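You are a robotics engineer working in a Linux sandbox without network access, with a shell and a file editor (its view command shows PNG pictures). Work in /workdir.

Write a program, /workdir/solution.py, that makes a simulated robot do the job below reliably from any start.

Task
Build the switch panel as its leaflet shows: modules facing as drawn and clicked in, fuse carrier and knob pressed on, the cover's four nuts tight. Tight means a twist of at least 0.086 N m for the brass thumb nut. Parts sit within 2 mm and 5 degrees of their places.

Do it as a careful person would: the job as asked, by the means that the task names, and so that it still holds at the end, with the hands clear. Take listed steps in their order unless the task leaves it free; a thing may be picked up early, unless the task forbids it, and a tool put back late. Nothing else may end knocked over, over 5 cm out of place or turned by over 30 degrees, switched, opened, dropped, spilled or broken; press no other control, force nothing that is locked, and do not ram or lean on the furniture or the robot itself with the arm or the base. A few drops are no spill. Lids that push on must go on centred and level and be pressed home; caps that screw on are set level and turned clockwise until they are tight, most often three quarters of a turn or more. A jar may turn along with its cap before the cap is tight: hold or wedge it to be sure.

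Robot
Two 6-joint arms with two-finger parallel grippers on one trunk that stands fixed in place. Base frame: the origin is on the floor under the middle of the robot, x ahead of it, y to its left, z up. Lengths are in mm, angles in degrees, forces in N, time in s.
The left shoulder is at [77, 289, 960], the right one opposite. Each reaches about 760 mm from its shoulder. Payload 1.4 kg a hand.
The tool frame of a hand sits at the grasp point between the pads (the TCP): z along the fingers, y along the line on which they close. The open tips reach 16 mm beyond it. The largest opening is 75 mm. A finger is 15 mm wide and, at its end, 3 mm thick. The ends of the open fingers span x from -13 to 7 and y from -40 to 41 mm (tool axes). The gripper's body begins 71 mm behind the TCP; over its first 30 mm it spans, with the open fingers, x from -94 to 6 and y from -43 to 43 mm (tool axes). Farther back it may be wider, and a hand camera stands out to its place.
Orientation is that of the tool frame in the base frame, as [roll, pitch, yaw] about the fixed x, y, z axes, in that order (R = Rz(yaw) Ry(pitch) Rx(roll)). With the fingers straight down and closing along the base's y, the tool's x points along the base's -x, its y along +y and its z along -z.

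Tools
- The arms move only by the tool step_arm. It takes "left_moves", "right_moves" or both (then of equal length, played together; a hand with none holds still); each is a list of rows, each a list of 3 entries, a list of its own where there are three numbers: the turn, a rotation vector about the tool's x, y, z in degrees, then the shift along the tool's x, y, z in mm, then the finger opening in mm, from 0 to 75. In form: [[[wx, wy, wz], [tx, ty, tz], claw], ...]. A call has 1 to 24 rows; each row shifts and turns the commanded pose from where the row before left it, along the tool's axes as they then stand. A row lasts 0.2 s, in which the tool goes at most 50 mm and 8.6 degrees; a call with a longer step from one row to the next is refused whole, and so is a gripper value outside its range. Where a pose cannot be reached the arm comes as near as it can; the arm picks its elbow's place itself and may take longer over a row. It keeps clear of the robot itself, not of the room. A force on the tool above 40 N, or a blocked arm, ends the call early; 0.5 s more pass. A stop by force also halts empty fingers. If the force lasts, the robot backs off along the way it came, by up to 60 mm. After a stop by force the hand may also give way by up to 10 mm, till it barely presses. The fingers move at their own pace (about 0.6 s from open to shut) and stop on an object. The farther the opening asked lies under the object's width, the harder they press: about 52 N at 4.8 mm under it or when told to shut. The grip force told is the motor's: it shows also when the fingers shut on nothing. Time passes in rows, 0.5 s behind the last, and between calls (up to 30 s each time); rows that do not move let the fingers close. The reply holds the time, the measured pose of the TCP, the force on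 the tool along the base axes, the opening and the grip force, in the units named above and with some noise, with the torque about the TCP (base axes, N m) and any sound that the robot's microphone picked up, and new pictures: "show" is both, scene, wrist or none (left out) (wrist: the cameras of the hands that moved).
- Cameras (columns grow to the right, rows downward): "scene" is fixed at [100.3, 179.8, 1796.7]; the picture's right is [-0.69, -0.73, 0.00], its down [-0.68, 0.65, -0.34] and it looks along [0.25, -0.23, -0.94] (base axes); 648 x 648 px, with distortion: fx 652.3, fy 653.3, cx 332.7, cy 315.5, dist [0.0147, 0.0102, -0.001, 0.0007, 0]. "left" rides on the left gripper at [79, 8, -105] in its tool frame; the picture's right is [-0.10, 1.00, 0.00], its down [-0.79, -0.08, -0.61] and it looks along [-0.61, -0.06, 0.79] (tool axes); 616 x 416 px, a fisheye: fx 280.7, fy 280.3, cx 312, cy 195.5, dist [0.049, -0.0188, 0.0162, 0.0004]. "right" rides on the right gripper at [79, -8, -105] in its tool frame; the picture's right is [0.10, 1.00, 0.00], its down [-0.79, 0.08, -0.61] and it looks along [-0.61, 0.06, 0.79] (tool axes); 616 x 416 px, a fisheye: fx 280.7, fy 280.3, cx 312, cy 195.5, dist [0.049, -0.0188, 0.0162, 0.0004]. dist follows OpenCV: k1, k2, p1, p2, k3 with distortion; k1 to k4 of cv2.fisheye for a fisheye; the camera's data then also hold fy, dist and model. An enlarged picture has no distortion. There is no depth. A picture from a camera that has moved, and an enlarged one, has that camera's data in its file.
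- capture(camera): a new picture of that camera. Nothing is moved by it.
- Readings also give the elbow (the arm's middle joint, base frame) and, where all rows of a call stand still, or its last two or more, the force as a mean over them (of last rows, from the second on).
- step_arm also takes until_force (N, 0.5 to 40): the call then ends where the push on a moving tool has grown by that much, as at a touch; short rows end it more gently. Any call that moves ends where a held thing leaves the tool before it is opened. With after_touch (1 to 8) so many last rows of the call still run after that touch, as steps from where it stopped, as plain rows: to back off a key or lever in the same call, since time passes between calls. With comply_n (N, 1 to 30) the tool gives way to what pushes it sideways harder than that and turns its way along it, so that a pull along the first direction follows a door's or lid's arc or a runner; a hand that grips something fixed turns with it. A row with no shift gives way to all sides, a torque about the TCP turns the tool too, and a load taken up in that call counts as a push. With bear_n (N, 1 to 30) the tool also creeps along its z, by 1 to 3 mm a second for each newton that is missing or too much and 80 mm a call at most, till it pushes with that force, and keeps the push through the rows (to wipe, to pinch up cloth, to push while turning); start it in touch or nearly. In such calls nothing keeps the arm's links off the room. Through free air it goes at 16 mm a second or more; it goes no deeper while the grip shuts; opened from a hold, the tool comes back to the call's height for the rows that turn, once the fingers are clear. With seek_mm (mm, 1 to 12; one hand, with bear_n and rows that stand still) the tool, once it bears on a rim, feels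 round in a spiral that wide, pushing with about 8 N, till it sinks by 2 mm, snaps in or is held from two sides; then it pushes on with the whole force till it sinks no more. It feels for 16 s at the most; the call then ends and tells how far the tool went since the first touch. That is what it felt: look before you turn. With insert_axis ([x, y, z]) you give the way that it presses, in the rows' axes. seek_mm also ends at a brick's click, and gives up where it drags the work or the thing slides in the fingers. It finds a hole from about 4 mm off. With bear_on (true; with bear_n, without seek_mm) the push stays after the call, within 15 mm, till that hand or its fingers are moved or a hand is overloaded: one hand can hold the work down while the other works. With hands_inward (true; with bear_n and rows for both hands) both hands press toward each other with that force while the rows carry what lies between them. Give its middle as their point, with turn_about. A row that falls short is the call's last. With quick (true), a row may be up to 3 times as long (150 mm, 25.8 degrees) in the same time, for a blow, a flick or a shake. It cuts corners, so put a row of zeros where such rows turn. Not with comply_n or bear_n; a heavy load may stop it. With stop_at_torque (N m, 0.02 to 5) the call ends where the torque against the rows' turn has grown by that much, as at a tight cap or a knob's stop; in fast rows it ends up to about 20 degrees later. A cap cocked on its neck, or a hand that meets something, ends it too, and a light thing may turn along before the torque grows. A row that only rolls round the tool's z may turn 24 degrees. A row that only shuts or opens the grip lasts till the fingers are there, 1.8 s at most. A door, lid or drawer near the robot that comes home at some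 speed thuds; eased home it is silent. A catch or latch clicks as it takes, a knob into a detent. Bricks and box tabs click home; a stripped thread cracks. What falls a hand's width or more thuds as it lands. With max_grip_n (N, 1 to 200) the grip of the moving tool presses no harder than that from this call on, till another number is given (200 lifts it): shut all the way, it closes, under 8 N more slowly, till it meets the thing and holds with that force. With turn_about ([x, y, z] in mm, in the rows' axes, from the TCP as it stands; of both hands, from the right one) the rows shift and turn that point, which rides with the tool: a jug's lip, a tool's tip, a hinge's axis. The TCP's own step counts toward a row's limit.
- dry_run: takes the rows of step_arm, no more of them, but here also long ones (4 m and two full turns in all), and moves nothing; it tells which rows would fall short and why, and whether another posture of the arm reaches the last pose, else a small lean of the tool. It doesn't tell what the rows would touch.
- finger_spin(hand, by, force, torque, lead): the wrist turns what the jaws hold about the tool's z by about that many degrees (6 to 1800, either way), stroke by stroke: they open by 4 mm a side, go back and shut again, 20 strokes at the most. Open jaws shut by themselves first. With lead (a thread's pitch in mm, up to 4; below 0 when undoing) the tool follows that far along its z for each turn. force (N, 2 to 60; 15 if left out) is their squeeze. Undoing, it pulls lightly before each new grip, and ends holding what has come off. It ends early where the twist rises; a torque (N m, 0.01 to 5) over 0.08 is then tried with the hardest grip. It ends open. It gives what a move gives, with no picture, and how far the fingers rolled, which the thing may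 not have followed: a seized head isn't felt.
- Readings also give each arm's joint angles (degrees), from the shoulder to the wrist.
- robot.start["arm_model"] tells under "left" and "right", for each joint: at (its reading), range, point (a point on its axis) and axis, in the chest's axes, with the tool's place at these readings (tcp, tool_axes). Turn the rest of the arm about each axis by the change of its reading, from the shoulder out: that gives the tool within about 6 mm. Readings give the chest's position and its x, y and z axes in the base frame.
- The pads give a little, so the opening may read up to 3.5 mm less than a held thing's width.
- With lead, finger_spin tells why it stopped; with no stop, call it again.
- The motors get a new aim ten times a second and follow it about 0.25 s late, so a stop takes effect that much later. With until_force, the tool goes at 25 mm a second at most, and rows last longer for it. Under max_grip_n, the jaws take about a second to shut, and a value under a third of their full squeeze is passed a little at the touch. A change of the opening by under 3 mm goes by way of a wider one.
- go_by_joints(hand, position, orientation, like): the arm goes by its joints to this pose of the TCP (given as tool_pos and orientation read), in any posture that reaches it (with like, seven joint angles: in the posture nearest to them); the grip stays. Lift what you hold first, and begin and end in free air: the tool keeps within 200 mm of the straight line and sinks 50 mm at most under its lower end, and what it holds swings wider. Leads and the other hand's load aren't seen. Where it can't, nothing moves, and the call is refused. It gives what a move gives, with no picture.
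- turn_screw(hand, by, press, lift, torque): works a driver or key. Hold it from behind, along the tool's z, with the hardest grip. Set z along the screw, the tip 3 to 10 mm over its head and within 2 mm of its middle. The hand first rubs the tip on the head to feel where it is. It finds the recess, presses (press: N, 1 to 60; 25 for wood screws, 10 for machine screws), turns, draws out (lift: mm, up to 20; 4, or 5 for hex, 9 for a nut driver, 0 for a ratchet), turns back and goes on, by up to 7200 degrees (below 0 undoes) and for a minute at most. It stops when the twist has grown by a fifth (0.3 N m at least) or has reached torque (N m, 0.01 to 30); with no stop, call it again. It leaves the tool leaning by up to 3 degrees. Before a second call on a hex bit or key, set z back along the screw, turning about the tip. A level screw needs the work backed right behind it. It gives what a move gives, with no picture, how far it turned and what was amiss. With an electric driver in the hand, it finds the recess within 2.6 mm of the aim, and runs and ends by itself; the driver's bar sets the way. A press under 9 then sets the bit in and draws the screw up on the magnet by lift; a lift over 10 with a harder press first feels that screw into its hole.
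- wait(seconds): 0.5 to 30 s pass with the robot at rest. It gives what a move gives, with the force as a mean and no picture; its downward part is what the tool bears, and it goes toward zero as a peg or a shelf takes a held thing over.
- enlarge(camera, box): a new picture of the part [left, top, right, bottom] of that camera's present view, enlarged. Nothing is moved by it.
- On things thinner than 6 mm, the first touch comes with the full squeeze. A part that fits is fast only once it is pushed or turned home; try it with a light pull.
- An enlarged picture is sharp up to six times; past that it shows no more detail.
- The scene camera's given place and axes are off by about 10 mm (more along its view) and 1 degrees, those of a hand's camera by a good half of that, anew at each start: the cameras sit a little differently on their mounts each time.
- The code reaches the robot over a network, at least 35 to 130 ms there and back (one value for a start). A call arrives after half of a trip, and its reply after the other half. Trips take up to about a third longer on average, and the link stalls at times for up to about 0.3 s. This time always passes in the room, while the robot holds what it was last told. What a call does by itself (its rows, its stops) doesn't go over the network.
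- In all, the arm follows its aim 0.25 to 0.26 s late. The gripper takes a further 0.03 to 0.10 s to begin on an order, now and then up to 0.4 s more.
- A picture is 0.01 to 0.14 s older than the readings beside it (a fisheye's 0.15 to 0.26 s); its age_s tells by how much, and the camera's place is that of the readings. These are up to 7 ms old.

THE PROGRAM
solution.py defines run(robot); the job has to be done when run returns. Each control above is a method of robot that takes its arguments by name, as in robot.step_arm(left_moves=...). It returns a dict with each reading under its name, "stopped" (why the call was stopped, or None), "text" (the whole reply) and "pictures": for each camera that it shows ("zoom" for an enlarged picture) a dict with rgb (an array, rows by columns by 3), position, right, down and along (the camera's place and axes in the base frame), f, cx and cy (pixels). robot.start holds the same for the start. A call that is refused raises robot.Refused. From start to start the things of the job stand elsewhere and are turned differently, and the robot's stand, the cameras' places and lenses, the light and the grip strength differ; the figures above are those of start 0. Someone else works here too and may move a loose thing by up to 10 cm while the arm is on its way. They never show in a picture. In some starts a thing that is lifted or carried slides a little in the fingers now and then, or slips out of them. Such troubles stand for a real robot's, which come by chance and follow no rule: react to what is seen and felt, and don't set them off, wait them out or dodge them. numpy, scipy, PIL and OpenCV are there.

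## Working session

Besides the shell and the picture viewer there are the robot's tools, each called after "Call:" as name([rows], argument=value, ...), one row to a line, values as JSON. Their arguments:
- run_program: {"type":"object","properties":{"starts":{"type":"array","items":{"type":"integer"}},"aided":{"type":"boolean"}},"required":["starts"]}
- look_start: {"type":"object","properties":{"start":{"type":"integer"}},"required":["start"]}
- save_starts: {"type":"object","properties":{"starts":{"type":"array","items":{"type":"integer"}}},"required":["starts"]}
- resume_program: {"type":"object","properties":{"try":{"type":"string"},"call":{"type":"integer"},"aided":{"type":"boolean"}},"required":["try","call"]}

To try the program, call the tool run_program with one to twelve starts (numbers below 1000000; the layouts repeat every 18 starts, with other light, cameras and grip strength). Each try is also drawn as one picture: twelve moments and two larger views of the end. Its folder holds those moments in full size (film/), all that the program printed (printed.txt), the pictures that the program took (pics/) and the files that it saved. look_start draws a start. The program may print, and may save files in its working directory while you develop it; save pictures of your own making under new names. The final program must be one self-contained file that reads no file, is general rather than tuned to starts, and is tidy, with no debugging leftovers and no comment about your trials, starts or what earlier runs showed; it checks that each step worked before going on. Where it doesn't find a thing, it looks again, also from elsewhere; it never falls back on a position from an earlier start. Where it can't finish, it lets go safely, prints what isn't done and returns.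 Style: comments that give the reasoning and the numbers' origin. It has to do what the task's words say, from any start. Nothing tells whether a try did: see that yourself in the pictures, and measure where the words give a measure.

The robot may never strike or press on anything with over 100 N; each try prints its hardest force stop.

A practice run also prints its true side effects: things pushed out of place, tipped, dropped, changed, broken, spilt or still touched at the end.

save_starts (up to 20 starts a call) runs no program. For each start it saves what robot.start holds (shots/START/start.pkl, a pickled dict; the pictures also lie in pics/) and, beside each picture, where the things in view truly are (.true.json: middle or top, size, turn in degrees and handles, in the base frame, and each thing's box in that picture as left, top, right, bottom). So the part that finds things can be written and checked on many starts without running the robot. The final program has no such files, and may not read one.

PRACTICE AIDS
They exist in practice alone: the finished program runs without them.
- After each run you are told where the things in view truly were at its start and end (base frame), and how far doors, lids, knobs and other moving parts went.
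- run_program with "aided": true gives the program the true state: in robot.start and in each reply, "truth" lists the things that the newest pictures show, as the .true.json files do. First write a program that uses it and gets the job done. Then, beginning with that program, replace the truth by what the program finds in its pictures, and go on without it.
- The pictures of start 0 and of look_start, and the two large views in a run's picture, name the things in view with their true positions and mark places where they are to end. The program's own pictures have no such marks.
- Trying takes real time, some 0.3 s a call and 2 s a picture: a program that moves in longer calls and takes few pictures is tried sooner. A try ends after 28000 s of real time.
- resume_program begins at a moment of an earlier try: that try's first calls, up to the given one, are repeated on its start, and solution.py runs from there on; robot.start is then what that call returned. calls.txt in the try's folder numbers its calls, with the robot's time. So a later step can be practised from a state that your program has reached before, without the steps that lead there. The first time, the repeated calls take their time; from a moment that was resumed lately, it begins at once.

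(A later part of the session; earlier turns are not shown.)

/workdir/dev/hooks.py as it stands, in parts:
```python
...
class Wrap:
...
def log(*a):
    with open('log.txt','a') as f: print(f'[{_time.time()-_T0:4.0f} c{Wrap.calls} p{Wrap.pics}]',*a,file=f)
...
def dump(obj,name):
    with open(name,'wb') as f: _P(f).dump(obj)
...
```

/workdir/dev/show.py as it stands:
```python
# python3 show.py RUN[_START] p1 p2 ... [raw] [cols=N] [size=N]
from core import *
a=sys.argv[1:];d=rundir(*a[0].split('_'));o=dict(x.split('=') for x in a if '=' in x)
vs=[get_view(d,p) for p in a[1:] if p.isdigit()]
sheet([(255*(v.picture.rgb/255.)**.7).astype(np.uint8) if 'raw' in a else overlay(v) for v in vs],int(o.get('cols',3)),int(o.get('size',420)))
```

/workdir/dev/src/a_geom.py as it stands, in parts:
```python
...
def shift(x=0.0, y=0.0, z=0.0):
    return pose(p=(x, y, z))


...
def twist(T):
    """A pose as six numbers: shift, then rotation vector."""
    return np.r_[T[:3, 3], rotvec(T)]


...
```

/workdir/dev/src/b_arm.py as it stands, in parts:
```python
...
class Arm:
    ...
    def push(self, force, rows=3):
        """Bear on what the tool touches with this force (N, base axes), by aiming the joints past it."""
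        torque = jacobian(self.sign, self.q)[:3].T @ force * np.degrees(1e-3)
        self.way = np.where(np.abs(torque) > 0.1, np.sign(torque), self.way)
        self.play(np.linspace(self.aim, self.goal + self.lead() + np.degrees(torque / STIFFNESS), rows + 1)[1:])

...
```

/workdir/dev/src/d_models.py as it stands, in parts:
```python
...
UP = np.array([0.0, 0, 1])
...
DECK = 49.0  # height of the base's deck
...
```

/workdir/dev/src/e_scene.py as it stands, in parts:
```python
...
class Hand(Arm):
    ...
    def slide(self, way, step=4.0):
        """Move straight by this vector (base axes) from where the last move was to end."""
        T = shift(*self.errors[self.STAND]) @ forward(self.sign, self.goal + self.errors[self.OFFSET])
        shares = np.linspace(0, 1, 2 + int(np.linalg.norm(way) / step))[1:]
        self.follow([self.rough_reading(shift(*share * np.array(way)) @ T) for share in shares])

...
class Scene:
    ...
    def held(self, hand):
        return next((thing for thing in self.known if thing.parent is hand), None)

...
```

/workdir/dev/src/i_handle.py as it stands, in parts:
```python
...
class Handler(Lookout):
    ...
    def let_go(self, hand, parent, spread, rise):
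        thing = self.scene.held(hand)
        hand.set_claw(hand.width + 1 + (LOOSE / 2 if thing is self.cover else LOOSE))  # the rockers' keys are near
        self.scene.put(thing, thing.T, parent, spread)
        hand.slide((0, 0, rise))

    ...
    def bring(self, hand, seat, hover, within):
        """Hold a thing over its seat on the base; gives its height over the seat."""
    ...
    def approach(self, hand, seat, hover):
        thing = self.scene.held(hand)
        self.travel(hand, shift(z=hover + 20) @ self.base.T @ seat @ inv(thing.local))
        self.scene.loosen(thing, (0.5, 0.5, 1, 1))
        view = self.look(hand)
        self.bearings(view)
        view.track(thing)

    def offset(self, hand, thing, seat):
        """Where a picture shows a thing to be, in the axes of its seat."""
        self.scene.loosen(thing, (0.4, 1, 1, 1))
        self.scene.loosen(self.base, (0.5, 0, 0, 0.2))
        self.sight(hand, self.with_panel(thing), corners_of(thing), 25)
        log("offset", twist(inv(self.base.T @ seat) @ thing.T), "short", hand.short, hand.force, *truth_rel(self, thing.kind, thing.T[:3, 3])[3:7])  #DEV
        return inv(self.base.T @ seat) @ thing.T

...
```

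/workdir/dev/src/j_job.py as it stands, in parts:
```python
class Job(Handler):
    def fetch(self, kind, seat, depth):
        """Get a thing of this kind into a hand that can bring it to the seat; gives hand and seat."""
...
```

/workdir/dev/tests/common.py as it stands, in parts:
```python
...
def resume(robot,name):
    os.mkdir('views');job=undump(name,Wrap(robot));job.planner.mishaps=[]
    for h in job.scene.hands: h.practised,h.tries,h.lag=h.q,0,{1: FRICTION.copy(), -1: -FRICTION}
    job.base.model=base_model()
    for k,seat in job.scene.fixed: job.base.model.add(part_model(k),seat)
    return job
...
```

```bash
cd /workdir/dev; cat src/f_find.py src/g_plan.py
```

```text
# ----------------------------------------------------------------------------------------------
# Finding things whose place is not known
# ----------------------------------------------------------------------------------------------

def ramp(value, low, high):
    return np.clip((value - low) / (high - low), 0, 1)


def colours(rgb, grey):
    """How much each pixel looks like each kind of surface (0 to 1).

    Against the gripper's grey, log(red / blue) is about -0.37 on the table, under -0.9 on the fuse
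    carrier, 0 on white, grey and black, and over 0.5 on brown, red, yellow and brass.
    """
    red, green, blue = np.moveaxis(np.log((rgb + 4.0) / grey), -1, 0)
    warm, reddish = red - blue, red - green
    table = ramp(warm, -0.12, -0.24) * ramp(warm, -0.85, -0.65) * ramp(blue - green, 0.0, 0.06)
    yellow = ramp(green - blue, 0.2, 0.4) * ramp(reddish - 0.6 * warm, 0.0, -0.1) * ramp(warm, 0.2, 0.4)
    return {"table": table, "solid": 1 - table, "neutral": ramp(np.abs(warm), 0.25, 0.13), "blue": ramp(warm, -0.65, -0.85),
            "yellow": yellow, "brown": ramp(reddish, 0.12, 0.25) * (1 - yellow), "warm": ramp(warm, 0.2, 0.4)}


class Plan:
    """A view redrawn as from straight above, true for things at height z."""

    LOW, HIGH = np.array([130.0, -650]), np.array([870.0, 650])  # all that the arms can reach

    def __init__(self, view, z, step, without=()):
        self.step = step
        x, y = np.meshgrid(*(np.arange(a, b, step) for a, b in zip(self.LOW, self.HIGH)), indexing="ij")
        X = apply(inv(view.camera), np.stack([x, y, np.full_like(x, z)], -1))
        uv = view.picture.project(X)
        covered = cv2.dilate(silhouette(view, [(view.body, view.hand.T)] + [(thing.model, thing.T) for thing in without]), np.ones((7, 7)))
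        covered = cv2.remap(covered, uv.astype(np.float32), None, cv2.INTER_NEAREST)
        self.known = ((X[..., 2] > 50) & view.picture.inside(uv) & (covered == 0)).astype(np.float32)
        self.maps = {name: (value * self.known).astype(np.float32)
                     for name, value in colours(view.picture.sample(uv), view.hand.grey).items()}

    def place(self, index):
        return self.LOW + self.step * np.asarray(index)

    def mean(self, name, kernel, doubt=0.15):
        """A map's mean under a kernel, over the pixels in view; a share doubt counts as unlike."""
        kernel = kernel / kernel.sum()
        seen, total = (cv2.filter2D(m, -1, kernel, borderType=cv2.BORDER_CONSTANT) for m in (self.known, self.maps[name]))
        return np.maximum(total, 0) / (doubt + (1 - doubt) * np.maximum(seen, 0))


def silhouette(view, placed):
    """A mask of where these (model, pose) pairs show in the picture."""
    mask = np.zeros(view.picture.rgb.shape[:2], np.uint8)
    for model, T in placed:
        for corners in model.corners:
            X = apply(inv(view.camera) @ T, corners)
            if len(X) <= 8:  # the fisheye bends long edges
                X = (X[:, None, None] + np.linspace(0, 0.5, 4)[:, None] * (X - X[:, None])[:, :, None]).reshape(-1, 3)
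            uv = view.picture.project(X[X[:, 2] > 5])
            if len(uv) > 2:
                cv2.fillConvexPoly(mask, cv2.convexHull(np.clip(uv, -4000, 4000).astype(np.int32)), 1)
    return mask


# The two large things as seen from above: the height of their top and its colours, outermost first.
DRAWINGS = {
    "base": (DECK, [("neutral", rectangle(270, 165))] + [("warm", rectangle(178, 38, 0, y)) for y in (-ROW, ROW)]),
    "cover": (COVER_REST + COVER_THICKNESS, [("solid", rectangle(277, 173)), ("brown", rectangle(277, 173))]
              + [("table", rectangle(181, 47, 0, y)) for y in (-ROW, ROW)]),
}


def locate_large(view, kind):
    """The likeliest pose of the base or the cover by its colours (to half a turn), and its score."""
    height, drawing = DRAWINGS[kind]
    plan, best = Plan(view, TABLE + height, 5.0), (0.0, None)
    names = list(dict.fromkeys(name for name, _ in drawing))
    for yaw in range(0, 180, 4):
        canvas = np.zeros((71, 71), np.uint8)
        for name, outline in drawing:
            corners = (outline @ turn("z", yaw)[:2, :2].T / plan.step + 35)[:, ::-1]
            cv2.fillConvexPoly(canvas, np.round(corners * 16).astype(np.int32), names.index(name) + 1, shift=4)
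        score = np.prod([plan.mean(name, (canvas == k + 1).astype(np.float32), 0.3)
                         for k, name in enumerate(names) if (canvas == k + 1).any()], axis=0)
        if score.max() > best[0]:
            index = np.unravel_index(score.argmax(), score.shape)
            best = score.max(), flat(*plan.place(index), TABLE + (COVER_REST if kind == "cover" else 0), yaw)
    return best


def find_large(view, thing):
    """Find the base or the cover by its colours, then by its edges; tells whether that worked."""
    score, rough = locate_large(view, thing.kind)
    if score < 0.2:
        return False
    if thing.known:  # it is the arm that is in doubt
        fit = view.fit(thing, rough @ flat(0, 0, 0, 180 * round((yaw_of(thing.T) - yaw_of(rough)) / 180)))
        return fit.share > 0.7 and view.scene.absorb(view.hand, thing, fit)
    fits = []
    for flip in range(0, SYMMETRY[thing.kind], 180):  # the slots tell which way round the base lies
        view.scene.put(thing, rough @ flat(0, 0, 0, flip), None, (30, 0.2, 0.1, 6))
        fits.append((view.fit(thing, thing.T), thing.local))
    fits.sort(key=lambda entry: -entry[0].share)
    fit, thing.local = fits[0]
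    log("large", thing.kind, round(score, 2), [(round(f.share, 2), f.count) for f, _ in fits])  #DEV
    thing.known = (fit.share > max([0.7] + [other.share + 0.04 for other, _ in fits[1:]]) and fit.count > 120
                   and view.scene.absorb(view.hand, thing, fit))
    return thing.known


def blobs(view, room):
    """The middles of the patches on the table that are of a part's size and no known thing."""
    plan = Plan(view, TABLE + 15, 2.0, view.scene.known)
    solid = cv2.morphologyEx((plan.maps["solid"] > 0.5).astype(np.uint8), cv2.MORPH_CLOSE, np.ones((3, 3)))
    depth = cv2.GaussianBlur(cv2.distanceTransform(solid, cv2.DIST_L2, 5), (0, 0), 1.0) * plan.step
    ring = np.zeros((41, 41), np.float32)
    cv2.circle(ring, (20, 20), 18, 1, 4)
    peaks = (depth == cv2.dilate(depth, np.ones((13, 13)))) & (depth > 5) & (depth < 34) & (plan.mean("table", ring, 0.05) > 0.25)
    found = []
    for index in sorted(np.argwhere(peaks), key=lambda index: -depth[tuple(index)]):
        point = np.r_[plan.place(index), TABLE + 15]
        if room.holds(point) and all(np.linalg.norm(point - other) > 22 for other in found):
            found.append(point)
    return found


def identify(view, point, kinds):
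    """Which of these kinds of part stands near a point: (score, kind, fit), the best first."""
    camera, screens, picture = view.camera, view.screens(near=point), view.picture
    table, light = colours(picture.smooth, view.hand.grey)["table"], picture.smooth.mean(2)
    clear = 1 - silhouette(view, [(view.body, view.hand.T)] + [(thing.model, thing.T) for thing in view.scene.known])
    rim = int(2.5 * picture.f[0] / np.linalg.norm(point - camera[:3, 3])) | 1
    # The table's own colour at this place; dark or blue parts are told from it by brightness and hue.
    usual = np.median(picture.smooth[table >= min(0.9, table.max())], axis=0) + 4
    ratio = (picture.smooth + 4) / usual
    bare = table * ramp(ratio.mean(2), 0.5, 0.75) * ramp(ratio[..., 2] / ratio[..., 0], 1.3, 1.15)
    results = []
    for kind in kinds:
        model, ray = part_model(kind), point - camera[:3, 3]
        x, y, _ = point + ray * (TABLE + model.height / 2 - point[2]) / ray[2]
        # The outline is sought first; the marks then tell which of its equal turns is right.
        period = 90 if WIDTH.get(kind) == WIDE else min(180, SYMMETRY[kind])
        poses = [inv(camera) @ flat(x, y, TABLE, yaw) for yaw in range(0, max(period, 1), 10)]
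        for _, T in scan(model, poses, picture, camera[:2, :3], 15, screens, 1):
            for yaw in range(0, SYMMETRY[kind], period) if period else (0,):
                fit = fit_edges(model, T @ flat(0, 0, 0, yaw), picture, (6, 6, 6, 2, 2, 8), screens, (3, 1.5, 0.8, 0.6))
                inner = silhouette(view, [(model, camera @ fit.T)])
                outer = (cv2.dilate(inner, np.ones((3 * rim, 3 * rim))) - cv2.dilate(inner, np.ones((rim, rim)))) * clear
                filled = ((1 - bare) * inner * clear).sum() / (inner.sum() + 1)
                alone = ramp((table * outer).sum() / (outer.sum() + 1), 0.2, 0.6)
                white = ((light > 1.5 * usual.mean()) * inner).sum() / (inner.sum() + 1)
                tone = 1 if kind not in WIDTH else ramp(white, 0.35, 0.15) if kind in GREY else ramp(white, 0.05, 0.2)
                results.append((fit.share * np.sqrt(fit.details) * filled * alone * tone, kind, fit))
                fit.why = np.array([fit.share, fit.details, filled, alone, white])  #DEV
    return sorted(results, key=lambda entry: -entry[0])
# ----------------------------------------------------------------------------------------------
# Planning: where a hand may go
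# ----------------------------------------------------------------------------------------------

def box(low, high, T=np.eye(4)):
    """A box as the pose of its middle and its half sizes."""
    low, high = np.array(low, float), np.array(high, float)
    return T @ shift(*(low + high) / 2), (high - low) / 2


def boxes_of(thing, T=None):
    return [box(corners.min(0), corners.max(0), thing.T if T is None else T) for corners in thing.model.corners]


def corners_of(thing, T=None):
    return apply(thing.T if T is None else T, np.concatenate(thing.model.corners))


class Room:
    """The furniture, measured from the table's front left corner, which is read off the pictures."""

    DEPTH = 445.0  # a wall stands behind the table and another at its left end
    PLINTH = (290.0, -680.0, -225.0)  # front, right and left end of the block that the leaflet leans on

    def __init__(self):
        self.table = self.seen = 0.0
        self.corner = np.array([200.0, 420.0])  # until it is seen: as near as can be

    def learn(self, view):
        plan = Plan(view, TABLE, 5.0, view.scene.known)
        self.table, self.seen = np.maximum(self.table, plan.maps["table"]), np.maximum(self.seen, plan.known)
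        x, y = np.meshgrid(np.arange(-40, self.DEPTH + 40, plan.step), np.arange(-1000, 40, plan.step), indexing="ij")
        drawing = np.where(self.on_table(x, y), 1, -1).astype(np.float32)
        score = cv2.filter2D(2 * self.table - self.seen, -1, drawing, anchor=(200, 8), borderType=cv2.BORDER_CONSTANT)
        self.corner = plan.place(np.unravel_index(score.argmax(), score.shape))

    def on_table(self, x, y, margin=0.0):
        front, right, left = self.PLINTH
        return ((x >= margin) & (x < self.DEPTH - margin) & (y < -margin)
                & ~((x >= front - margin) & (y >= right - margin) & (y < left + margin)))

    def holds(self, point, margin=0.0):
        return self.on_table(*(point[:2] - self.corner), margin)

    def boxes(self):
        far, corner, (front, right, left) = 2000, shift(*self.corner, TABLE), self.PLINTH
        board = corner @ pose(turn("y", 17), (front + 3, 0, 40))
        return [box((-far, -far, -far), (far, far, 0), corner),
                box((self.DEPTH - 3, -far, 0), (far, far, far), corner),
                box((self.DEPTH - 52, -far, 215), (far, far, far), corner),  # the window's frame
                box((-far, 5, 0), (far, far, far), corner),
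                box((front, right + 2, 0), (far, left, 40), corner),
                box((0, right + 6, 0), (12, left, 330), board),  # the leaflet
                box((0, right + 60, 0), (far, left, 330), board)]  # and what props it


@functools.cache
def hand_balls(opening):
    """Balls (x, y, z, radius) in the tool's axes that outline the hand; the larger include a margin."""
    heights, backs, thicknesses = np.array(FINGER_SLICES)[::-1].T
    balls = [(x, side * (opening / 2 + y * np.interp(z, heights, thicknesses)), z, 0.5 + (FINGER_TIP - z) / 25)
             for z in (FINGER_TIP, 10, 3, -5, -15, -28, -43, -58)
             for x in np.linspace(np.interp(z, heights, backs), FINGER_FRONT, 3) for y in (0, 1) for side in (-1, 1)]
    balls += [(x, y, z, 5) for x in np.linspace(-94, 6, 5) for y in (-43, -15, 15, 43) for z in (-71, -101)]  # the body
    return np.array(balls + [(85, -8, -113, 18), (85, 8, -113, 18), (45, 0, -118, 14), (-44, 0, -125, 50)])  # camera, its stalk, motor


class Planner:
    def __init__(self, scene, room):
        self.scene, self.room = scene, room
        self.mishaps = []  # tool poses at which an arm was held back

    def obstacles(self, hand, but=None, parked=True):
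        things = [thing for thing in self.scene.known if thing is not but and thing.parent is not hand]
        boxes = self.room.boxes() + [one for thing in things for one in boxes_of(thing)]
        # Other people's things stand beyond the last of the parts on the right.
        boxes.append(box((0, -2000, 0), (2000, min([-500] + [thing.T[1, 3] for thing in things]) - 60, TABLE + 110)))
        # The robot keeps some 20 mm from the plate that its arms stand on, and from their feet.
        boxes += [box((-200, -520, 790), (182, 520, 888))] + [box((-50, y - 70, 800), (140, y + 70, 1030)) for y in (-300, 300)]
        for other in self.scene.hands:
            if other is not hand:
                balls = self.balls(other, backward(other.sign, parking(other)) if parked else other.q, 75)
                boxes.append(box((balls[:, :3] - balls[:, 3:]).min(0), (balls[:, :3] + balls[:, 3:]).max(0)))
        return boxes

    def balls(self, hand, q, opening, load=None):
        """The balls of hand and wrist, and the corners of a load (tool axes), at these readings."""
        _, pitch, _, tool = hand.rough_links(q)
        on_tool = hand_balls(round(opening))
        if load is not None:
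            on_tool = np.r_[on_tool, np.c_[load, np.ones(len(load))]]
        sets = []
        # The motor of the wrist's swing stands out ahead of the hand.
        for T, balls in ((tool, on_tool), (pitch, np.array([(0, 0, 0, 52), (-15, 0, -WRIST, 48), (48, 0, -WRIST, 40)]))):
            middles = balls[:, :3] @ np.swapaxes(T[..., :3, :3], -1, -2) + T[..., None, :3, 3]
            sets.append(np.concatenate([middles, np.broadcast_to(balls[:, 3:], middles.shape[:-1] + (1,))], -1))
        return np.concatenate(sets, -2)

    def gaps(self, hand, q, opening, boxes, load=None):
        """The least distance between the hand and the boxes (up to 40 mm) for each row of readings."""
        balls = self.balls(hand, q, opening, load)
        rows, gaps = balls.reshape(-1, 4), np.full(balls[..., 0].size, 40.0)
        bottoms = rows[:, 2] - rows[:, 3]
        for T, half in boxes:
            near = np.flatnonzero(bottoms < T[2, 3] + np.abs(T[2, :3]) @ half + 40)
            x, y, z = np.abs(T[:3, :3].T @ (rows[near, :3] - T[:3, 3]).T) - half[:, None]
            gaps[near] = np.minimum(gaps[near], np.maximum(np.maximum(x, y), z) - rows[near, 3])
        return gaps.reshape(balls.shape[:-1]).min(-1)

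    def costs(self, hand, stages, opening, boxes):
        """How awkward each row of tool poses is, over all its stages; infinite where it can't be done."""
        q = hand.rough_reading(np.array(stages))
        # Near full stretch a millimetre takes degrees of the elbow, so that keeps a larger reserve.
        left = np.minimum(spare(q) - 4, np.nan_to_num(q[..., 2] - 28, nan=-1)).min(0)
        cost = np.full(left.shape, np.inf)
        if (left > 0).any():
            gap = self.gaps(hand, q[:, left > 0], opening, boxes).min(0)
            # As a last resort the margins in the balls and boxes are used up.
            tight = 1.5 * ramp(gap, 8, 0) ** 2 + np.where(gap > 0, 0, np.where(gap > -4, 8 - 2 * gap, np.inf))
            cost[left > 0] = tight + 2 * ramp(left[left > 0], 22, 0) ** 2
        for T in self.mishaps:
            apart = np.asarray(stages[0]) - T
            cost += 6 * np.exp(-(apart[..., :3, :3] ** 2).sum((-1, -2)) / 0.1 - (apart[..., :3, 3] ** 2).sum(-1) / 100 ** 2)
        return cost

    def route(self, hand, goal, opening):
        """Joint readings that lead to goal clear of everything, drawn up and back as far as need be."""
        held = self.scene.held(hand)
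        load = None if held is None else np.r_[corners_of(held, held.local), apply(held.local, thinned(held.model.edges["point"], 90))]
        boxes, ends = self.obstacles(hand, parked=False), np.array([hand.q, goal])
        at_ends = self.gaps(hand, ends, opening, boxes, load)

        def slack(stops):
            path = np.r_[ends[:1], stops, ends[1:]]
            if spare(stops).min() < 0:
                return -np.inf
            q = np.concatenate([np.linspace(a, b, 2 + int(np.abs(a - b).max() / 3)) for a, b in zip(path, path[1:])])
            # Fast moves stray by some 15 mm; less is asked only near an end that has less itself.
            asked = np.minimum(18, (at_ends - 2 + np.abs(q[:, None] - ends).max(2)).min(1))
            return -np.linalg.norm(np.minimum(self.gaps(hand, q, opening, boxes, load) - asked, 0), 4)

        tools, home = hand.rough_links(ends)[-1], backward(hand.sign, parking(hand))
        inward, best = unit([60, -300 * hand.sign, 0] - tools[:, :3, 3] * [1, 1, 0]), (-np.inf, np.array([home]))
        for rise, back in ((0, 0), (25, 0), (25, 30), (60, 15), (60, 70), (110, 40), (110, 120)):
            first, last = (hand.rough_reading(shift(*back * way + UP * rise) @ T) for way, T in zip(inward, tools))
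            for share in (0, 1 / 3, 1):
                stops = np.array([first, (1 - share) * (first + last) / 2 + share * home, last])
                best = max(best, (slack(stops), stops), key=lambda entry: entry[0])
                if best[0] == 0:
                    return np.r_[stops, ends[1:]]
        # A large load in a tight place: the best of those ways is bent at random till it is free.
        chance = np.random.default_rng(0)
        for _ in range(500):
            stops = best[1] + chance.normal(0, 5, best[1].shape) * (chance.random(best[1].shape) < 0.3)
            best = max(best, (slack(stops), stops), key=lambda entry: entry[0])
            if best[0] > -2:
                break
        if best[0] < -15:
            raise Trouble(f"the {hand.side} arm finds no free way")
        return np.r_[best[1], ends[1:]]

    def viewpoint(self, hand, point, distance=270.0, turned=0.0):
        """A tool pose from which the camera looks down at a point, which shows above the fingers."""
        azimuth = np.degrees(np.arctan2(point[1] + 300 * hand.sign, point[0] - 60))
        poses, liking = [], []
        for slant, swing, farther in itertools.product(range(5, 65, 10), range(-90, 91, 15), (0, 50, 110)):
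            R = turn("z", azimuth + swing) @ turn("y", 15 - slant) @ DOWN
            eye = point - (distance + farther) * turn("z", azimuth + swing) @ turn("y", -slant) @ -UP
            poses.append(pose(R, eye - R @ hand.mount[:3, 3]))
            liking.append(((slant - 15) / 25) ** 2 + ((swing - turned) / 45) ** 2 + farther / 60)
        grown = [(T, half + 20) for T, half in self.obstacles(hand)]
        cost = self.costs(hand, [poses], 75, grown) + liking
        return poses[cost.argmin()] if np.isfinite(cost.min()) else None


def parking(hand):
    return pose(DOWN, (250, -300 * hand.sign, 965))
```

```bash
cd /workdir/dev; cat src/d_models.py; cat hooks.py tests/common.py tests/c1.py tests/n1.py tests/p2.py build.py; cat lg
```

```text
# ----------------------------------------------------------------------------------------------
# Shapes of the things (measured in enlarged pictures). A thing's origin is the middle of its
# underside; x runs to the right and y upward in the leaflet's drawing.
# ----------------------------------------------------------------------------------------------

# How the colour (red, green, blue) inside an edge differs from that outside.
BRIGHT, ANY = unit(np.ones(3)), np.zeros(3)
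DARK = -BRIGHT
RED, WARM, BLUER = unit(np.array([[0.0, -1, -1], [1, 0, -1], [-0.4, 0, 1]]))
UP = np.array([0.0, 0, 1])


def rectangle(width, length, x=0.0, y=0.0):
    return np.array([[-width, -length], [width, -length], [width, length], [-width, length]]) / 2 + [x, y]


def circle(diameter, x=0.0, y=0.0, corners=24):
    a = np.arange(corners) * 2 * np.pi / corners
    return np.c_[np.cos(a), np.sin(a)] * diameter / 2 + [x, y]


def at(outline, z):
    return np.c_[outline, np.zeros(len(outline)) + z]


def hull(points):
    return np.unique(ConvexHull(points).equations.round(6), axis=0)


class Model:
    """Edge samples for fitting, and the convex solids that hide what lies behind them."""

    VECTORS = ("tangent", "n1", "n2", "out")

    def __init__(self, spacing=1.5):
        self.spacing, self.edges, self.solids, self.corners, self.detail = spacing, {}, [], [], False

    @property
    def radius(self):
        return np.linalg.norm(self.edges["point"], axis=1).max()

    @property
    def height(self):
        return max(corners[:, 2].max() for corners in self.corners)

    def extend(self, edges):
        self.edges = {name: np.concatenate([self.edges[name], column]) if self.edges else column
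                      for name, column in edges.items()}

    def line(self, a, b, n1, n2, out, rim_step, crease_step=None, radius=0.0, solid=-1):
        """An edge between faces with the normals n1 and n2. It shows as a rim where only one of
        them is in view, and (given a crease_step) as a crease where both are."""
        count = max(1, round(np.linalg.norm(b - a) / self.spacing))
        edge = dict(tangent=unit(b - a), n1=n1, n2=n2, out=out, rim_step=rim_step, crease=crease_step is not None,
                    crease_step=ANY if crease_step is None else crease_step, radius=radius, solid=solid, detail=self.detail)
        self.extend({"point": a + np.outer((np.arange(count) + 0.5) / count, b - a),
                     **{name: np.array([value] * count) for name, value in edge.items()}})

    def mark(self, ring, step):
        """A patch of another colour on a face."""
        n = unit(np.cross(ring[1] - ring[0], ring[2] - ring[1]))
        for a, b in zip(ring, np.roll(ring, -1, 0)):
            self.line(a, b, n, n, np.cross(b - a, n), step, step)

    def solid(self, corners):
        self.solids.append(hull(corners))
        self.corners.append(corners)
        return len(self.solids) - 1

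    def block(self, outline, low, high, step, radius=0.0, bottom=True, sides=True):
        """An upright prism whose edges are rounded by radius."""
        lo, hi = at(outline, low), at(outline, high)
        solid = self.solid(np.r_[lo, hi])
        up = unit(np.cross(hi[1] - hi[0], hi[2] - hi[1]))
        side = unit(np.cross(np.roll(lo, -1, 0) - lo, UP))
        before = np.roll(side, 1, 0)
        inward = -(side + before) / (1 + (side * before).sum(1))[:, None] * radius
        lo, hi = lo + inward + UP * radius, hi + inward - UP * radius
        for i, j in zip(range(len(lo)), np.roll(range(len(lo)), -1)):
            self.line(hi[i], hi[j], up, side[i], up + side[i], step, None, radius, solid)
            if bottom:
                self.line(lo[i], lo[j], -UP, side[i], side[i] - UP, step, None, radius, solid)
            if sides:
                self.line(lo[i], hi[i], side[i], before[i], side[i] + before[i], step, None, radius, solid)

    def hole(self, outline, low, high, step, low_step=None, solid=0):
        """An opening through a solid; its lower rim counts only with a low_step."""
        hi = at(outline, high)
        for a, b in zip(hi, np.roll(hi, -1, 0)):
            wall = unit(np.cross(UP, b - a))
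            self.line(a, b, UP, wall, UP + wall, step, solid=solid)
            if low_step is not None:
                drop = UP * (high - low)
                self.line(a - drop, b - drop, -UP, wall, wall - UP, low_step, solid=solid)

    def add(self, other, T):
        """Make another model, put at pose T, a part of this one."""
        edges = {name: column @ T[:3, :3].T if name in self.VECTORS else column for name, column in other.edges.items()}
        edges["point"] = apply(T, edges["point"])
        edges["solid"] = np.where(edges["solid"] < 0, -1, edges["solid"] + len(self.solids))
        self.extend(edges)
        self.solids += [moved_solid(T, planes) for planes in other.solids]
        self.corners += [apply(T, corners) for corners in other.corners]


TABLE = 740.0  # height of the table's top
DECK = 49.0  # height of the base's deck
ROW, PITCH = 37.0, 22.5  # the two rows of slots lie this far off the middle; width of one place
STUDS = [(119.0 * a, 66.0 * b) for a, b in ((-1, -1), (1, 1), (1, -1), (-1, 1))]  # crosswise
STUD_HEIGHT, COVER_THICKNESS, COVER_REST, COVER_BAR = 12.0, 4.0, 12.0, 26.8
BODY, FLANGE = 20.0, 30.0  # a module's body ends, and its flange on top of it, at these heights
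NARROW, WIDE, LENGTH = 21.7, 44.2, 45.0  # a flange's size

# The leaflet's steps 2 to 6: which module goes where on the deck.
LEAFLET = ([(kind, (place - 3.5) * PITCH, ROW) for place, kind in enumerate(["fuse base", "lamp"] + ["rocker"] * 4)]
           + [("dimmer", 3 * PITCH, ROW)]
           + [(kind, (2 * place - 3) * PITCH, -ROW) for place, kind in enumerate(["usb"] + ["socket"] * 3)])
WIDTH = {"fuse base": NARROW, "lamp": NARROW, "rocker": NARROW, "dimmer": WIDE, "usb": WIDE, "socket": WIDE}

GREY = ("usb", "fuse base")  # the other modules are white
# The turn after which a thing is the same again; 0 for the round ones.
SYMMETRY = {"rocker": 360, "dimmer": 360, "usb": 360, "socket": 360, "base": 360, "knob": 0, "nut": 0,
            "fuse base": 180, "lamp": 180, "carrier": 180, "cover": 180}


def base_model():
    model = Model(4.0)
    model.block(rectangle(270, 165), DECK - 4, DECK, ANY, bottom=False, sides=False)
    for kind, x, y in LEAFLET:
        model.hole(rectangle(WIDTH[kind] - 2.4, 38.8, x, y), DECK - 4, DECK, BLUER, -WARM)
    model.solid(np.r_[at(rectangle(268, 163), 0), at(rectangle(268, 163), DECK - 4.5)])
    model.spacing = 0.8
    for x, y in STUDS:
        model.block(circle(5, x, y, 12), DECK, DECK + STUD_HEIGHT, BRIGHT, bottom=False)
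    return model


def cover_model():
    model = Model(4.0)
    model.block(rectangle(277.5, 173), 0, COVER_THICKNESS, WARM, sides=False)
    for y in (-ROW, ROW):
        model.hole(rectangle(181.5, 2 * ROW - COVER_BAR, 0, y), 0, COVER_THICKNESS, WARM, WARM)
    # The windows leave five bars to hide things; the plate as a whole does not.
    model.solids, model.corners = [], []
    model.edges["solid"][:] = -1
    for bar in [rectangle(48, 173, x, 0) for x in (-114.7, 114.7)] + [rectangle(182, 25.8, 0, y) for y in (-73.6, 0, 73.6)]:
        model.solid(np.r_[at(bar, 0.5), at(bar, COVER_THICKNESS - 0.5)])
    return model


@functools.cache
def part_model(kind):
    model = Model()
    if kind == "carrier":
        model.block(rectangle(10, 22.4), 0, 9, ANY, bottom=False)
    elif kind == "knob":
        model.block(circle(23.8), 0, 15.2, DARK, 2.0)
    elif kind == "nut":
        model.block(circle(12), 0, 4, WARM)
    else:
        model.block(rectangle(WIDTH[kind], LENGTH), BODY, FLANGE, ANY if kind in GREY else BRIGHT, 0.2 if kind == "fuse base" else 1.1)
        model.block(rectangle(WIDTH[kind] - 3.2, 38), 1.5, BODY, DARK, bottom=False)
    model.detail = True
    if kind == "carrier":
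        model.block(rectangle(16, 32), 9, 22, -WARM, 1.5)
    elif kind == "knob":
        model.mark(at(circle(15.7), 15.5), BRIGHT)
    elif kind == "nut":
        model.block(circle(19), 4, 14, WARM, 0.5)
        model.hole(circle(6, corners=12), 0, 14, ANY, solid=1)
    elif kind == "fuse base":
        model.mark(at(rectangle(9.8, 22.2), FLANGE), DARK)
    elif kind == "lamp":
        model.block(rectangle(14.5, 27.1), FLANGE - 2, FLANGE + 3, RED, 0.8, bottom=False, sides=False)
    elif kind == "rocker":
        key, mark = rectangle(17, 36), rectangle(12, 5, 0, -13)
        model.solid(np.r_[at(key, FLANGE), at(key, 33.2 - key[:, 1] / 9.5)])
        model.mark(at(mark, 33.5 - mark[:, 1] / 9.5), RED)
    elif kind == "dimmer":
        model.solid(np.r_[at(circle(6, corners=8), FLANGE), at(circle(6, corners=8), FLANGE + 10)])
        for angle in np.radians([-120, -72, -24, 24, 72, 120]):
            model.mark(at(circle(2.1, 17.5 * np.sin(angle), 17.5 * np.cos(angle), 8), FLANGE), DARK)
    elif kind == "usb":
        model.mark(at(circle(3.4, 15.1, 16.2, 12), FLANGE), BRIGHT)
        for y in (4.2, -10.9):
            model.mark(at(rectangle(16.3, 8.3, 0, y), FLANGE), BRIGHT)
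    elif kind == "socket":
        for diameter, x, y in ((8.2, 0, 10.5), (6, -9.5, -9.5), (6, 9.5, -9.5)):
            model.mark(at(circle(diameter, x, y, 14), FLANGE), DARK)
    return model


# The outline of one finger as its camera sees it (tool axes; y from the pad outward): up the
# slanting back edge, round the tip, and down the outside of the straight front.
FINGER_OUTLINE = np.array([[-43.3, 1.55, -26.8], [-8.1, -0.3, 13.85], [3.9, 0.15, 17.0], [5.45, 2.0, 16.2],
                           [5.15, 3.1, 15.0], [5.4, 7.6, -11.1], [5.7, 17.15, -34.6]])
# A finger's body in slices along the tool's z: (z, x of its back edge, thickness).
FINGER_SLICES = ((16.3, -5.0, 3.0), (-11.0, -33.0, 7.7), (-35.0, -58.0, 17.3), (-58.0, -75.0, 25.0))
FINGER_FRONT, FINGER_TIP = 5.7, 16.3


def hand_models(opening):
    """The fingers' outline, and the solids of the fingers and the gripper's body."""
    outline, body = Model(), Model()
    front = np.array([1.0, 0, 0])
    for side in (-1, 1):
        mirror, apart = np.array([1, side, 1]), np.array([0, opening / 2, 0])
        points = (FINGER_OUTLINE + apart) * mirror
            outline.line(a, b, front, front, np.cross(b - a, [0.6, 0, -0.8]), ANY, ANY)
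        slices = [(np.array([[x, y, z] for x in (back, FINGER_FRONT) for y in (-0.3, thickness)]) + apart) * mirror
                  for z, back, thickness in FINGER_SLICES]
        for a, b in zip(slices, slices[1:]):
            body.solid(np.r_[a, b])
    body.solid(np.r_[at(rectangle(108, 170, -42), -101), at(rectangle(108, 170, -42), -55)])
    return outline, body
import pickle,time as _time,os,traceback
np.set_printoptions(precision=2,suppress=True,linewidth=170)
_T0=_time.time()
class Wrap:
    calls=0;pics=0;sim=0;spent={}
    def __init__(s,robot): s.r=robot;s.start=robot.start;s.Refused=robot.Refused
    def __getattr__(s,name):
        def f(**k):
            t=_time.time();out=getattr(s.r,name)(**k);e=Wrap.spent.setdefault(name,[0,0]);e[0]+=1;e[1]=round(e[1]+_time.time()-t,1)
            if e[0]==1 and name in('capture','enlarge'): log(name,list(out))
            Wrap.calls+=1;Wrap.sim=out.get('time',Wrap.sim);Wrap.pics+=len(out.get('pictures') or {})
            if out.get('pictures'): Wrap.truth=out.get('truth')
            if out.get('stopped'): log('STOPPED',name,out['stopped'])
            if 'short' in out['text'] or 'reach' in out['text']: log('TEXT',out['text'][:260].replace('\n',' | '))
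            for w in ('click','thud','crack','sound'):
                if w in out['text'].lower(): log('HEARD',[l for l in out['text'].split('\n') if w in l.lower()][0][:200]);break
            return out
        return f
def log(*a):
    with open('log.txt','a') as f: print(f'[{_time.time()-_T0:4.0f} c{Wrap.calls} p{Wrap.pics}]',*a,file=f)
def track_log(view,thing,fit,before,found):
    with open('track.txt','a') as f: print(f'p{Wrap.pics}',view.hand.side,'wide' if view.picture.dist is not None else 'zoom',thing.kind if thing else 'fingers',int(found),round(fit.share,2),fit.count,'chi',round(getattr(fit,'chi',-1),1),twist(inv(before)@fit.T),file=f)
class _P(pickle.Pickler):
    def persistent_id(s,o):
        if isinstance(o,Wrap): return 'robot'
        if isinstance(o,type) and globals().get(o.__name__) is o: return 'class:'+o.__name__
def dump(obj,name):
    with open(name,'wb') as f: _P(f).dump(obj)
def undump(name,robot=None):
    class U(pickle.Unpickler):
        def persistent_load(s,i): return robot if i=='robot' else globals()[i[6:]]
    return U(open(name,'rb')).load()
_init=View.__init__
def _view_init(s,scene,hand,data):
    _init(s,scene,hand,data)
    if os.path.isdir('views'):
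        keep=[(h.lens,h.reply) for h in scene.hands]
        for h in scene.hands: h.lens=h.reply=None
        models=[t.model for t in scene.things]
        for t in scene.things: t.model=None
        dump((scene,hand,{k:v for k,v in data.items() if k!='rgb'},[t.kind for t in scene.things]),f'views/{Wrap.pics}.pkl')
        cv2.imwrite(f'views/{Wrap.pics}.jpg',np.asarray(data['rgb'])[...,2::-1],[1,97])
        for h,(a,b) in zip(scene.hands,keep): h.lens,h.reply=a,b
        for t,m in zip(scene.things,models): t.model=m
View.__init__=_view_init
import subprocess,re
NAMES={'panelba':'base','coverpl':'cover','fuseba':'fuse base','lampmo':'lamp','rockesw':'rocker','dimmemo':'dimmer','usbmo':'usb','sockemo':'socket','fuseca':'carrier','dimmekn':'knob','thumbnu':'nut'}
def start_no(): return int(re.search(r'start(\d+)',os.getcwd()).group(1))
def preload(job):
    line=subprocess.run(['python3','dev/tab.py'],cwd='/workdir',capture_output=True,text=True).stdout.strip().split('\n')[start_no()%18]
    sc=job.scene;off=0
    for item in line.split(' ',1)[1].split('; '):
        name,v=item.split();x,y,yaw=map(float,v.split(','))
        if name=='panelba': off=(sc.base.T@shift(-7))[:2,3]-[x,y];log('gauge',off);continue
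        t=next(t for t in sc.things if t.kind==NAMES[name] and not t.known)
        sc.put(t,flat(x+off[0],y+off[1],TABLE+(12 if t.kind=='cover' else 0),yaw),None,(4,.1,.1,2))
def truth_rel(job,word,near):
    """true pose of the named thing relative to the true base, and the base"""
    tr=Wrap.truth or [];tr=tr['things'] if isinstance(tr,dict) else tr
    b=[t for t in tr if 'panel base' in t['name']];c=[t for t in tr if word in t['name'] and not (word=='dimmer' and 'knob' in t['name'])]
    if not b or not c: return 'no truth',[t['name'] for t in tr]
    B=flat(*b[0]['centre'][:2],740,b[0]['yaw'])@shift(7)
    t=min(c,key=lambda t:np.linalg.norm(np.array(t['centre'])-near))
    return apply(inv(B),t['centre']),'yaw',wrap(t['yaw']-b[0]['yaw']),'tilt',t['tilt'],'foot',t['foot_top_z'][0]-740,'base',b[0]['centre'][:2],b[0]['yaw']
def resume(robot,name):
    os.mkdir('views');job=undump(name,Wrap(robot));job.planner.mishaps=[]
    for h in job.scene.hands: h.practised,h.tries,h.lag=h.q,0,{1: FRICTION.copy(), -1: -FRICTION}
    job.base.model=base_model()
    for k,seat in job.scene.fixed: job.base.model.add(part_model(k),seat)
    return job
def say(r):
    log('SAY',' | '.join(l for l in r['text'].split('\n') if not re.match(r'(left|right)_(ori|elbow|joint|tool)|chest|time',l))[-600:])
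def run(robot):
    job=resume(robot,'../019_start19/job_808.pkl');sc=job.scene
    hand,seat=job.fetch('cover',shift(z=DECK),16);log('seat',twist(seat))
    job.approach(hand,seat,19)
    for k in range(4):
        high=job.bring(hand,seat,17,1.0)
        hand.slide((0,0,6-high))
        if job.offset(hand,sc.cover,seat)[2,3]<10.4: break
        hand.slide((0,0,11))
    job.let_go(hand,job.base,(.5,6,1,.3),25)
    sc.put(sc.cover,job.base.T@seat,job.base,(.6,3,.5,.3))
    job.offset(hand,sc.cover,seat)
    sc.put(sc.cover,job.base.T@seat,job.base,(.6,.1,.05,.25))
    job.bearings(job.look(hand))
    dump(job,f'job_{Wrap.calls}.pkl')
    nut=min((t for t in sc.known if t.kind=='nut'),key=lambda t:np.linalg.norm(t.T[:2,3]-[275,40]))
    seat=shift(-119,-66,DECK+4);P=job.planner
    put=P.seat_costs(hand,nut,job.base.T@seat,0)+np.where(LEANS==0,0,np.inf)
    put+=np.array([abs(wrap(15*k+yaw_of(job.base.T)))/40 for k in range(24)])[:,None]
    m=P.best_move(hand,nut,P.pick_costs(hand,nut),put,job.base.T@seat);log(m.cost)
    seat=inv(job.base.T)@m.target
    job.pick(m);job.approach(hand,seat,11)
    high=job.bring(hand,seat,11,.7);job.offset(hand,nut,seat)
    hand.slide((0,0,4-high));job.offset(hand,nut,seat)
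    dump(job,f'job_{Wrap.calls}.pkl')
    for k in range(3):
        r=job.robot.finger_spin(hand='left',by=360,force=15,torque=.1,lead=.8);say(r);hand.note(r)
        job.look(hand,corners_of(nut),25);log(*truth_rel(job,'nut',nut.T[:3,3]))
def mom(job,hand):
    ms=[]
    for _ in range(3): r=job.robot.wait(seconds=.5);ms.append(r['left_moment'][2])
    return ms
def run(robot):
    job=resume(robot,'../022_start19/job_65.pkl');sc=job.scene;hand=job.left;nut=sc.held(hand);P=job.planner
    seat=shift(-119,-66,DECK+4);height=5.0
    cost=P.seat_costs(hand,nut,job.base.T@seat,5);i=np.unravel_index(cost.argmin(),cost.shape)
    grasp=grasps('nut')[0][i];angle=P.strokes(hand,nut,job.base.T@seat)[1][i];log(i,angle)
    now=inv(job.base.T@seat@shift(z=height))@hand.T
    job.stroke(hand,seat@shift(z=4),now,0,-45)
    hand.set_claw(35)
    def at_angle(): return wrap(yaw_of(inv(job.base.T@seat)@hand.T@inv(grasp))+angle/2)-angle/2
    tight=0;grips=[15,25,35,45,200,200]
    for k in range(30):
        S=seat@shift(z=height);t0=Wrap.sim
        job.stroke(hand,S,grasp,at_angle(),0,2.0);hand.fall_in_step()
        sc.put(nut,job.base.T@S,job.base,(.15,.7,.1,.1));sc.loosen(job.base,(.5,0,0,.2))
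        job.sight(hand,job.with_panel(nut),corners_of(nut),45)
        miss=apply(inv(job.base.T@S@grasp),hand.T[:3,3]);t=truth_rel(job,'nut',nut.T[:3,3])
        hand.follow([hand.reading(job.base.T@S@grasp)])
        if tight==1: dump(job,f'job_{Wrap.calls}.pkl')
        if tight>len(grips): break
        hand.set_claw(0,max_grip_n=grips[tight-1] if tight else 30);w=hand.width,hand.squeeze;m0=hand.reply['left_moment'][2]
        try:
            if tight: job.stroke(hand,S,grasp,0,-20,.4)
            else: job.stroke(hand,S,grasp,0,-15);job.stroke(hand,S,grasp,-15,-angle,stop_at_torque=.15)
        except Trouble: tight+=not tight
        else: tight+=tight>0 or hand.reply['left_moment'][2]>.14
        m=[hand.reply['left_moment'][2]]+(mom(job,hand) if tight else []);a=at_angle();w+=(hand.width,)
        height=max(0,height+a*.8/360)
        hand.set_claw(35)
        if not hand.in_step: hand.fall_in_step()
        log(k,'h %.1f %.1f'%(height,(inv(seat)@nut.local)[2,3]),'miss',miss.round(1),'yaw',t[2],'ft',t[6],t[8:],w,'a %.0f'%a,'m',m0,m,round(Wrap.sim-t0))
def run(robot):
    os.mkdir('views');job=Job(Wrap(robot));sc=job.scene
    job.calibrate();preload(job);job.search([t for t in sc.things if t.kind=='nut']);log('corner',job.room.corner)
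    for step in LEAFLET:
        for _ in range(3):
            try: job.fit_module(*step);break
            except Trouble:
                log(traceback.format_exc()[-330:])
                if any(sc.held(h) for h in sc.hands) or any(t.parent is sc.base for t in sc.known): log('sim',Wrap.sim);return
                for h in sc.hands:
                    if h not in job.parked: h.set_claw(60);job.bearings(job.look(h))
        dump(job,f'job_{Wrap.calls}.pkl')
    log('sim',Wrap.sim,Wrap.spent)
import glob,sys,os
# python3 build.py [test-name] : concatenates src/*.py (+ dev hooks and a test's run) into solution.py ; "final" = no hooks
parts=[open(f).read() for f in sorted(glob.glob('/workdir/dev/src/*.py'))]
src='\n\n'.join(p.rstrip('\n')+'\n' for p in parts)
name=sys.argv[1] if len(sys.argv)>1 else 'final'
if name=='final': src=''.join(l for l in src.splitlines(True) if '#DEV' not in l)
if name!='final':
    src+='\n\n'+open('/workdir/dev/hooks.py').read()
    if name!='dev': src+='\n\n'+open('/workdir/dev/tests/common.py').read()+'\n\n'+open(f'/workdir/dev/tests/{name}.py').read()
compile(src,'solution.py','exec')
open('/workdir/solution.py','w').write(src);print(name,len(src.split('\n')),'lines')
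#!/bin/bash
# lg RUN_START [grep -v pattern]
f=$(ls -d /workdir/runs/$(printf %03d $((10#${1%_*})))_start${1#*_}* | head -1)/log.txt
grep -v -E "calib|large|enlarge \[|capture \[|^ *File|^ *[~^]+$|^ *raise|^$|Traceback|^    [a-z]|${2:-zzzz}" $f | sed -E 's/^\[ *([0-9]+) c([0-9]+) p([0-9]+)\]/\3/; s/<run_path>.//; s/  +/ /g; s/\[ /[/g' | cut -c1-170
```

```bash
cd /workdir/dev; cat > tests/k1.py <<'EOF'
def run(robot):
    job=resume(robot,'../022_start19/job_36.pkl');sc=job.scene
    for kind,seat,hover,depth in (('knob',shift(67.5,37,DECK+11),13,3),('carrier',shift(-78.75,37,DECK+1),13,3)):
        hand,seat=job.fetch(kind,seat,depth);thing=sc.held(hand);log('seat',twist(seat))
        job.approach(hand,seat,hover)
        high=job.bring(hand,seat,hover,.7);job.offset(hand,thing,seat)
        dump(job,f'job_{Wrap.calls}.pkl')
        hand.slide((0,0,6-high));job.offset(hand,thing,seat)
        hand.slide((0,0,-6));job.offset(hand,thing,seat)
        for f in (6,12,18):
            hand.push(-f*UP);log(f,hand.force);job.offset(hand,thing,seat)
        hand.push(0*UP);job.offset(hand,thing,seat)
        job.let_go(hand,job.base,(.5,3,2,1),22);job.offset(hand,thing,seat)
    log('sim',Wrap.sim)
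EOF
python3 build.py k1
```

```text
k1 1854 lines
```

Call:
resume_program(try="022_start19", call=844, aided=true)

```text
start 19: the program crashed; ended at 1305 s after 53 calls; force stops 0; side effects: none; picture: runs/028_start19/film.png
truly, at the start (base frame, mm): yellow switch panel base middle [431.0, 89.0, 770.0], turned -91.0 degrees; brown cover plate middle [434.0, 424.0, 754.0], turned 1.0 degrees; grey fuse base middle [582.0, -168.0, 755.0], turned -105.0 degrees; red pilot lamp module middle [306.0, -23.0, 756.0], turned 155.0 degrees; rocker switch middle [475.0, -343.0, 758.0], turned -60.0 degrees; rocker switch middle [426.0, -146.0, 758.0], turned 64.0 degrees; rocker switch middle [638.0, -177.0, 758.0], turned -180.0 degrees; rocker switch middle [608.0, -234.0, 758.0], turned -82.0 degrees; dimmer module middle [336.0, -155.0, 760.0], turned 82.0 degrees; black usb module middle [371.0, -337.0, 755.0], turned -72.0 degrees; three-pin socket module middle [312.0, -252.0, 755.0], turned 72.0 degrees; three-pin socket module middle [409.0, -215.0, 755.0], turned -52.0 degrees; three-pin socket module middle [515.0, -212.0, 755.0], turned -87.0 degrees; blue fuse carrier middle [587.0, -277.0, 751.0], turned -109.0 degrees; black dimmer knob middle [443.0, -279.0, 747.0], turned 177.0 degrees; brass thumb nut middle [275.0, 40.0, 747.0], turned -34.0 degrees
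truly, at the end (base frame, mm): yellow switch panel base middle [431.0, 89.0, 770.0], turned -91.0 degrees; brown cover plate middle [431.0, 83.0, 790.0], turned -91.0 degrees; grey fuse base middle [470.0, 160.0, 783.0], turned -91.0 degrees; red pilot lamp module middle [469.0, 138.0, 784.0], turned -91.0 degrees; rocker switch middle [469.0, 115.0, 786.0], turned -91.0 degrees; rocker switch middle [468.0, 70.0, 786.0], turned -91.0 degrees; rocker switch middle [638.0, -177.0, 758.0], turned -180.0 degrees; rocker switch middle [469.0, 93.0, 786.0], turned -91.0 degrees; dimmer module middle [467.0, 14.0, 788.0], turned -91.0 degrees; black usb module middle [396.0, 151.0, 783.0], turned -91.0 degrees; three-pin socket module middle [393.0, 16.0, 783.0], turned -91.0 degrees; three-pin socket module middle [394.0, 61.0, 783.0], turned -91.0 degrees; three-pin socket module middle [395.0, 106.0, 783.0], turned -91.0 degrees; black dimmer knob middle [476.0, 20.0, 811.0], turned 131.0 degrees; brass thumb nut middle [275.0, 40.0, 747.0], turned -34.0 degrees; brass thumb nut middle [370.0, 310.0, 747.0], turned 0.0 degrees
Traceback (most recent call last):
  File "solution.py", line 1852, in run
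    job.let_go(hand,job.base,(.5,3,2,1),22);job.offset(hand,thing,seat)
                                            ~~~~~~~~~~^^^^^^^^^^^^^^^^^
  File "solution.py", line 1696, in offset
    self.sight(hand, self.with_panel(thing), corners_of(thing), 25)
    ~~~~~~~~~~^^^^^^^^^^^^^^^^^^^^^^^^^^^^^^^^^^^^^^^^^^^^^^^^^^^^^
  File "solution.py", line 1617, in sight
    raise Trouble(f"the {thing.kind} is not where it should be")
<run_path>.Trouble: the knob is not where it should be
```

```bash
cd /workdir/dev; ./lg 28_19; ls ../runs/028_start19/views | tail -30 | tr '\n' ' '
```

```text
0 PLAN knob right 0.8 lean 15 odd [0. 0. 0. 0. 0. 0.] [444.41 -279.72] 
2 align [0.2 -0.06 -0.11] [0.04 0.27 0.04] short [0.14 -0.67 0.33]
2 shut 22.6 58.9 [0.5 -0.08 0.51]
3 held [-0.03 0.34 -0.87 -0.36 0.02 2.39]
3 seat [67.5 37. 60. -0. -0. -135. ]
5 align [1.39 -2.98 -0. ] [-1.16 1.57 -0.29] short [-0.18 0.26 -1.97]
6 align [0.12 -0.48 0.44] [0.14 0.37 0.53] short [0.1 0.11 0.15]
7 offset [-0.2 0.42 13.12 0.26 -0.54 0.91] short [-0.01 0.2 -0.04] [-1.4 -1.2 1.6] tilt 1 foot 68.0
8 offset [-0.23 -0.57 12.49 0.06 -0.47 1.07] short [0.52 1.13 6.38] [2.1 2.3 7.3] tilt 1 foot 68.0
9 offset [-0.33 -1.11 12.43 -0.09 -0.44 1.03] short [0.97 1.36 12.15] [3.1 2.8 9.4] tilt 1 foot 68.0
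9 6 [1.8 1.1 15. ]
10 offset [-0.18 -1.69 12.21 -0.1 -0.24 0.9 ] short [0.63 1.72 10.49] [1.5 1.4 13.6] tilt 1 foot 68.0
10 12 [1.6 1.6 18.9]
11 offset [-0.15 -1.97 12.11 0.11 -0.2 1.03] short [0.27 1.77 9.28] [1.3 0.9 18.8] tilt 1 foot 67.0
11 18 [-3.1 -0.8 22.9]
12 offset [-0.19 -2.28 11.9 0.66 -0.26 1.23] short [0.04 1.76 7.78] [-2.4 -2.8 22.2] tilt 1 foot 67.0
13 offset [-0.13 -2.56 12.47 0.96 -0.25 1.39] short [1.68 2.8 11.88] [2.4 1.1 6.3] tilt 2 foot 67.0
1.jpg 1.pkl 10.jpg 10.pkl 11.jpg 11.pkl 12.jpg 12.pkl 13.jpg 13.pkl 14.jpg 14.pkl 2.jpg 2.pkl 3.jpg 3.pkl 4.jpg 4.pkl 5.jpg 5.pkl 6.jpg 6.pkl 7.jpg 7.pkl 8.jpg 8.pkl 9.jpg 9.pkl 
```

```bash
cd /workdir/dev; python3 show.py 28_19 7 9 13 14 cols=2 size=520
```

```text
(no output)
```

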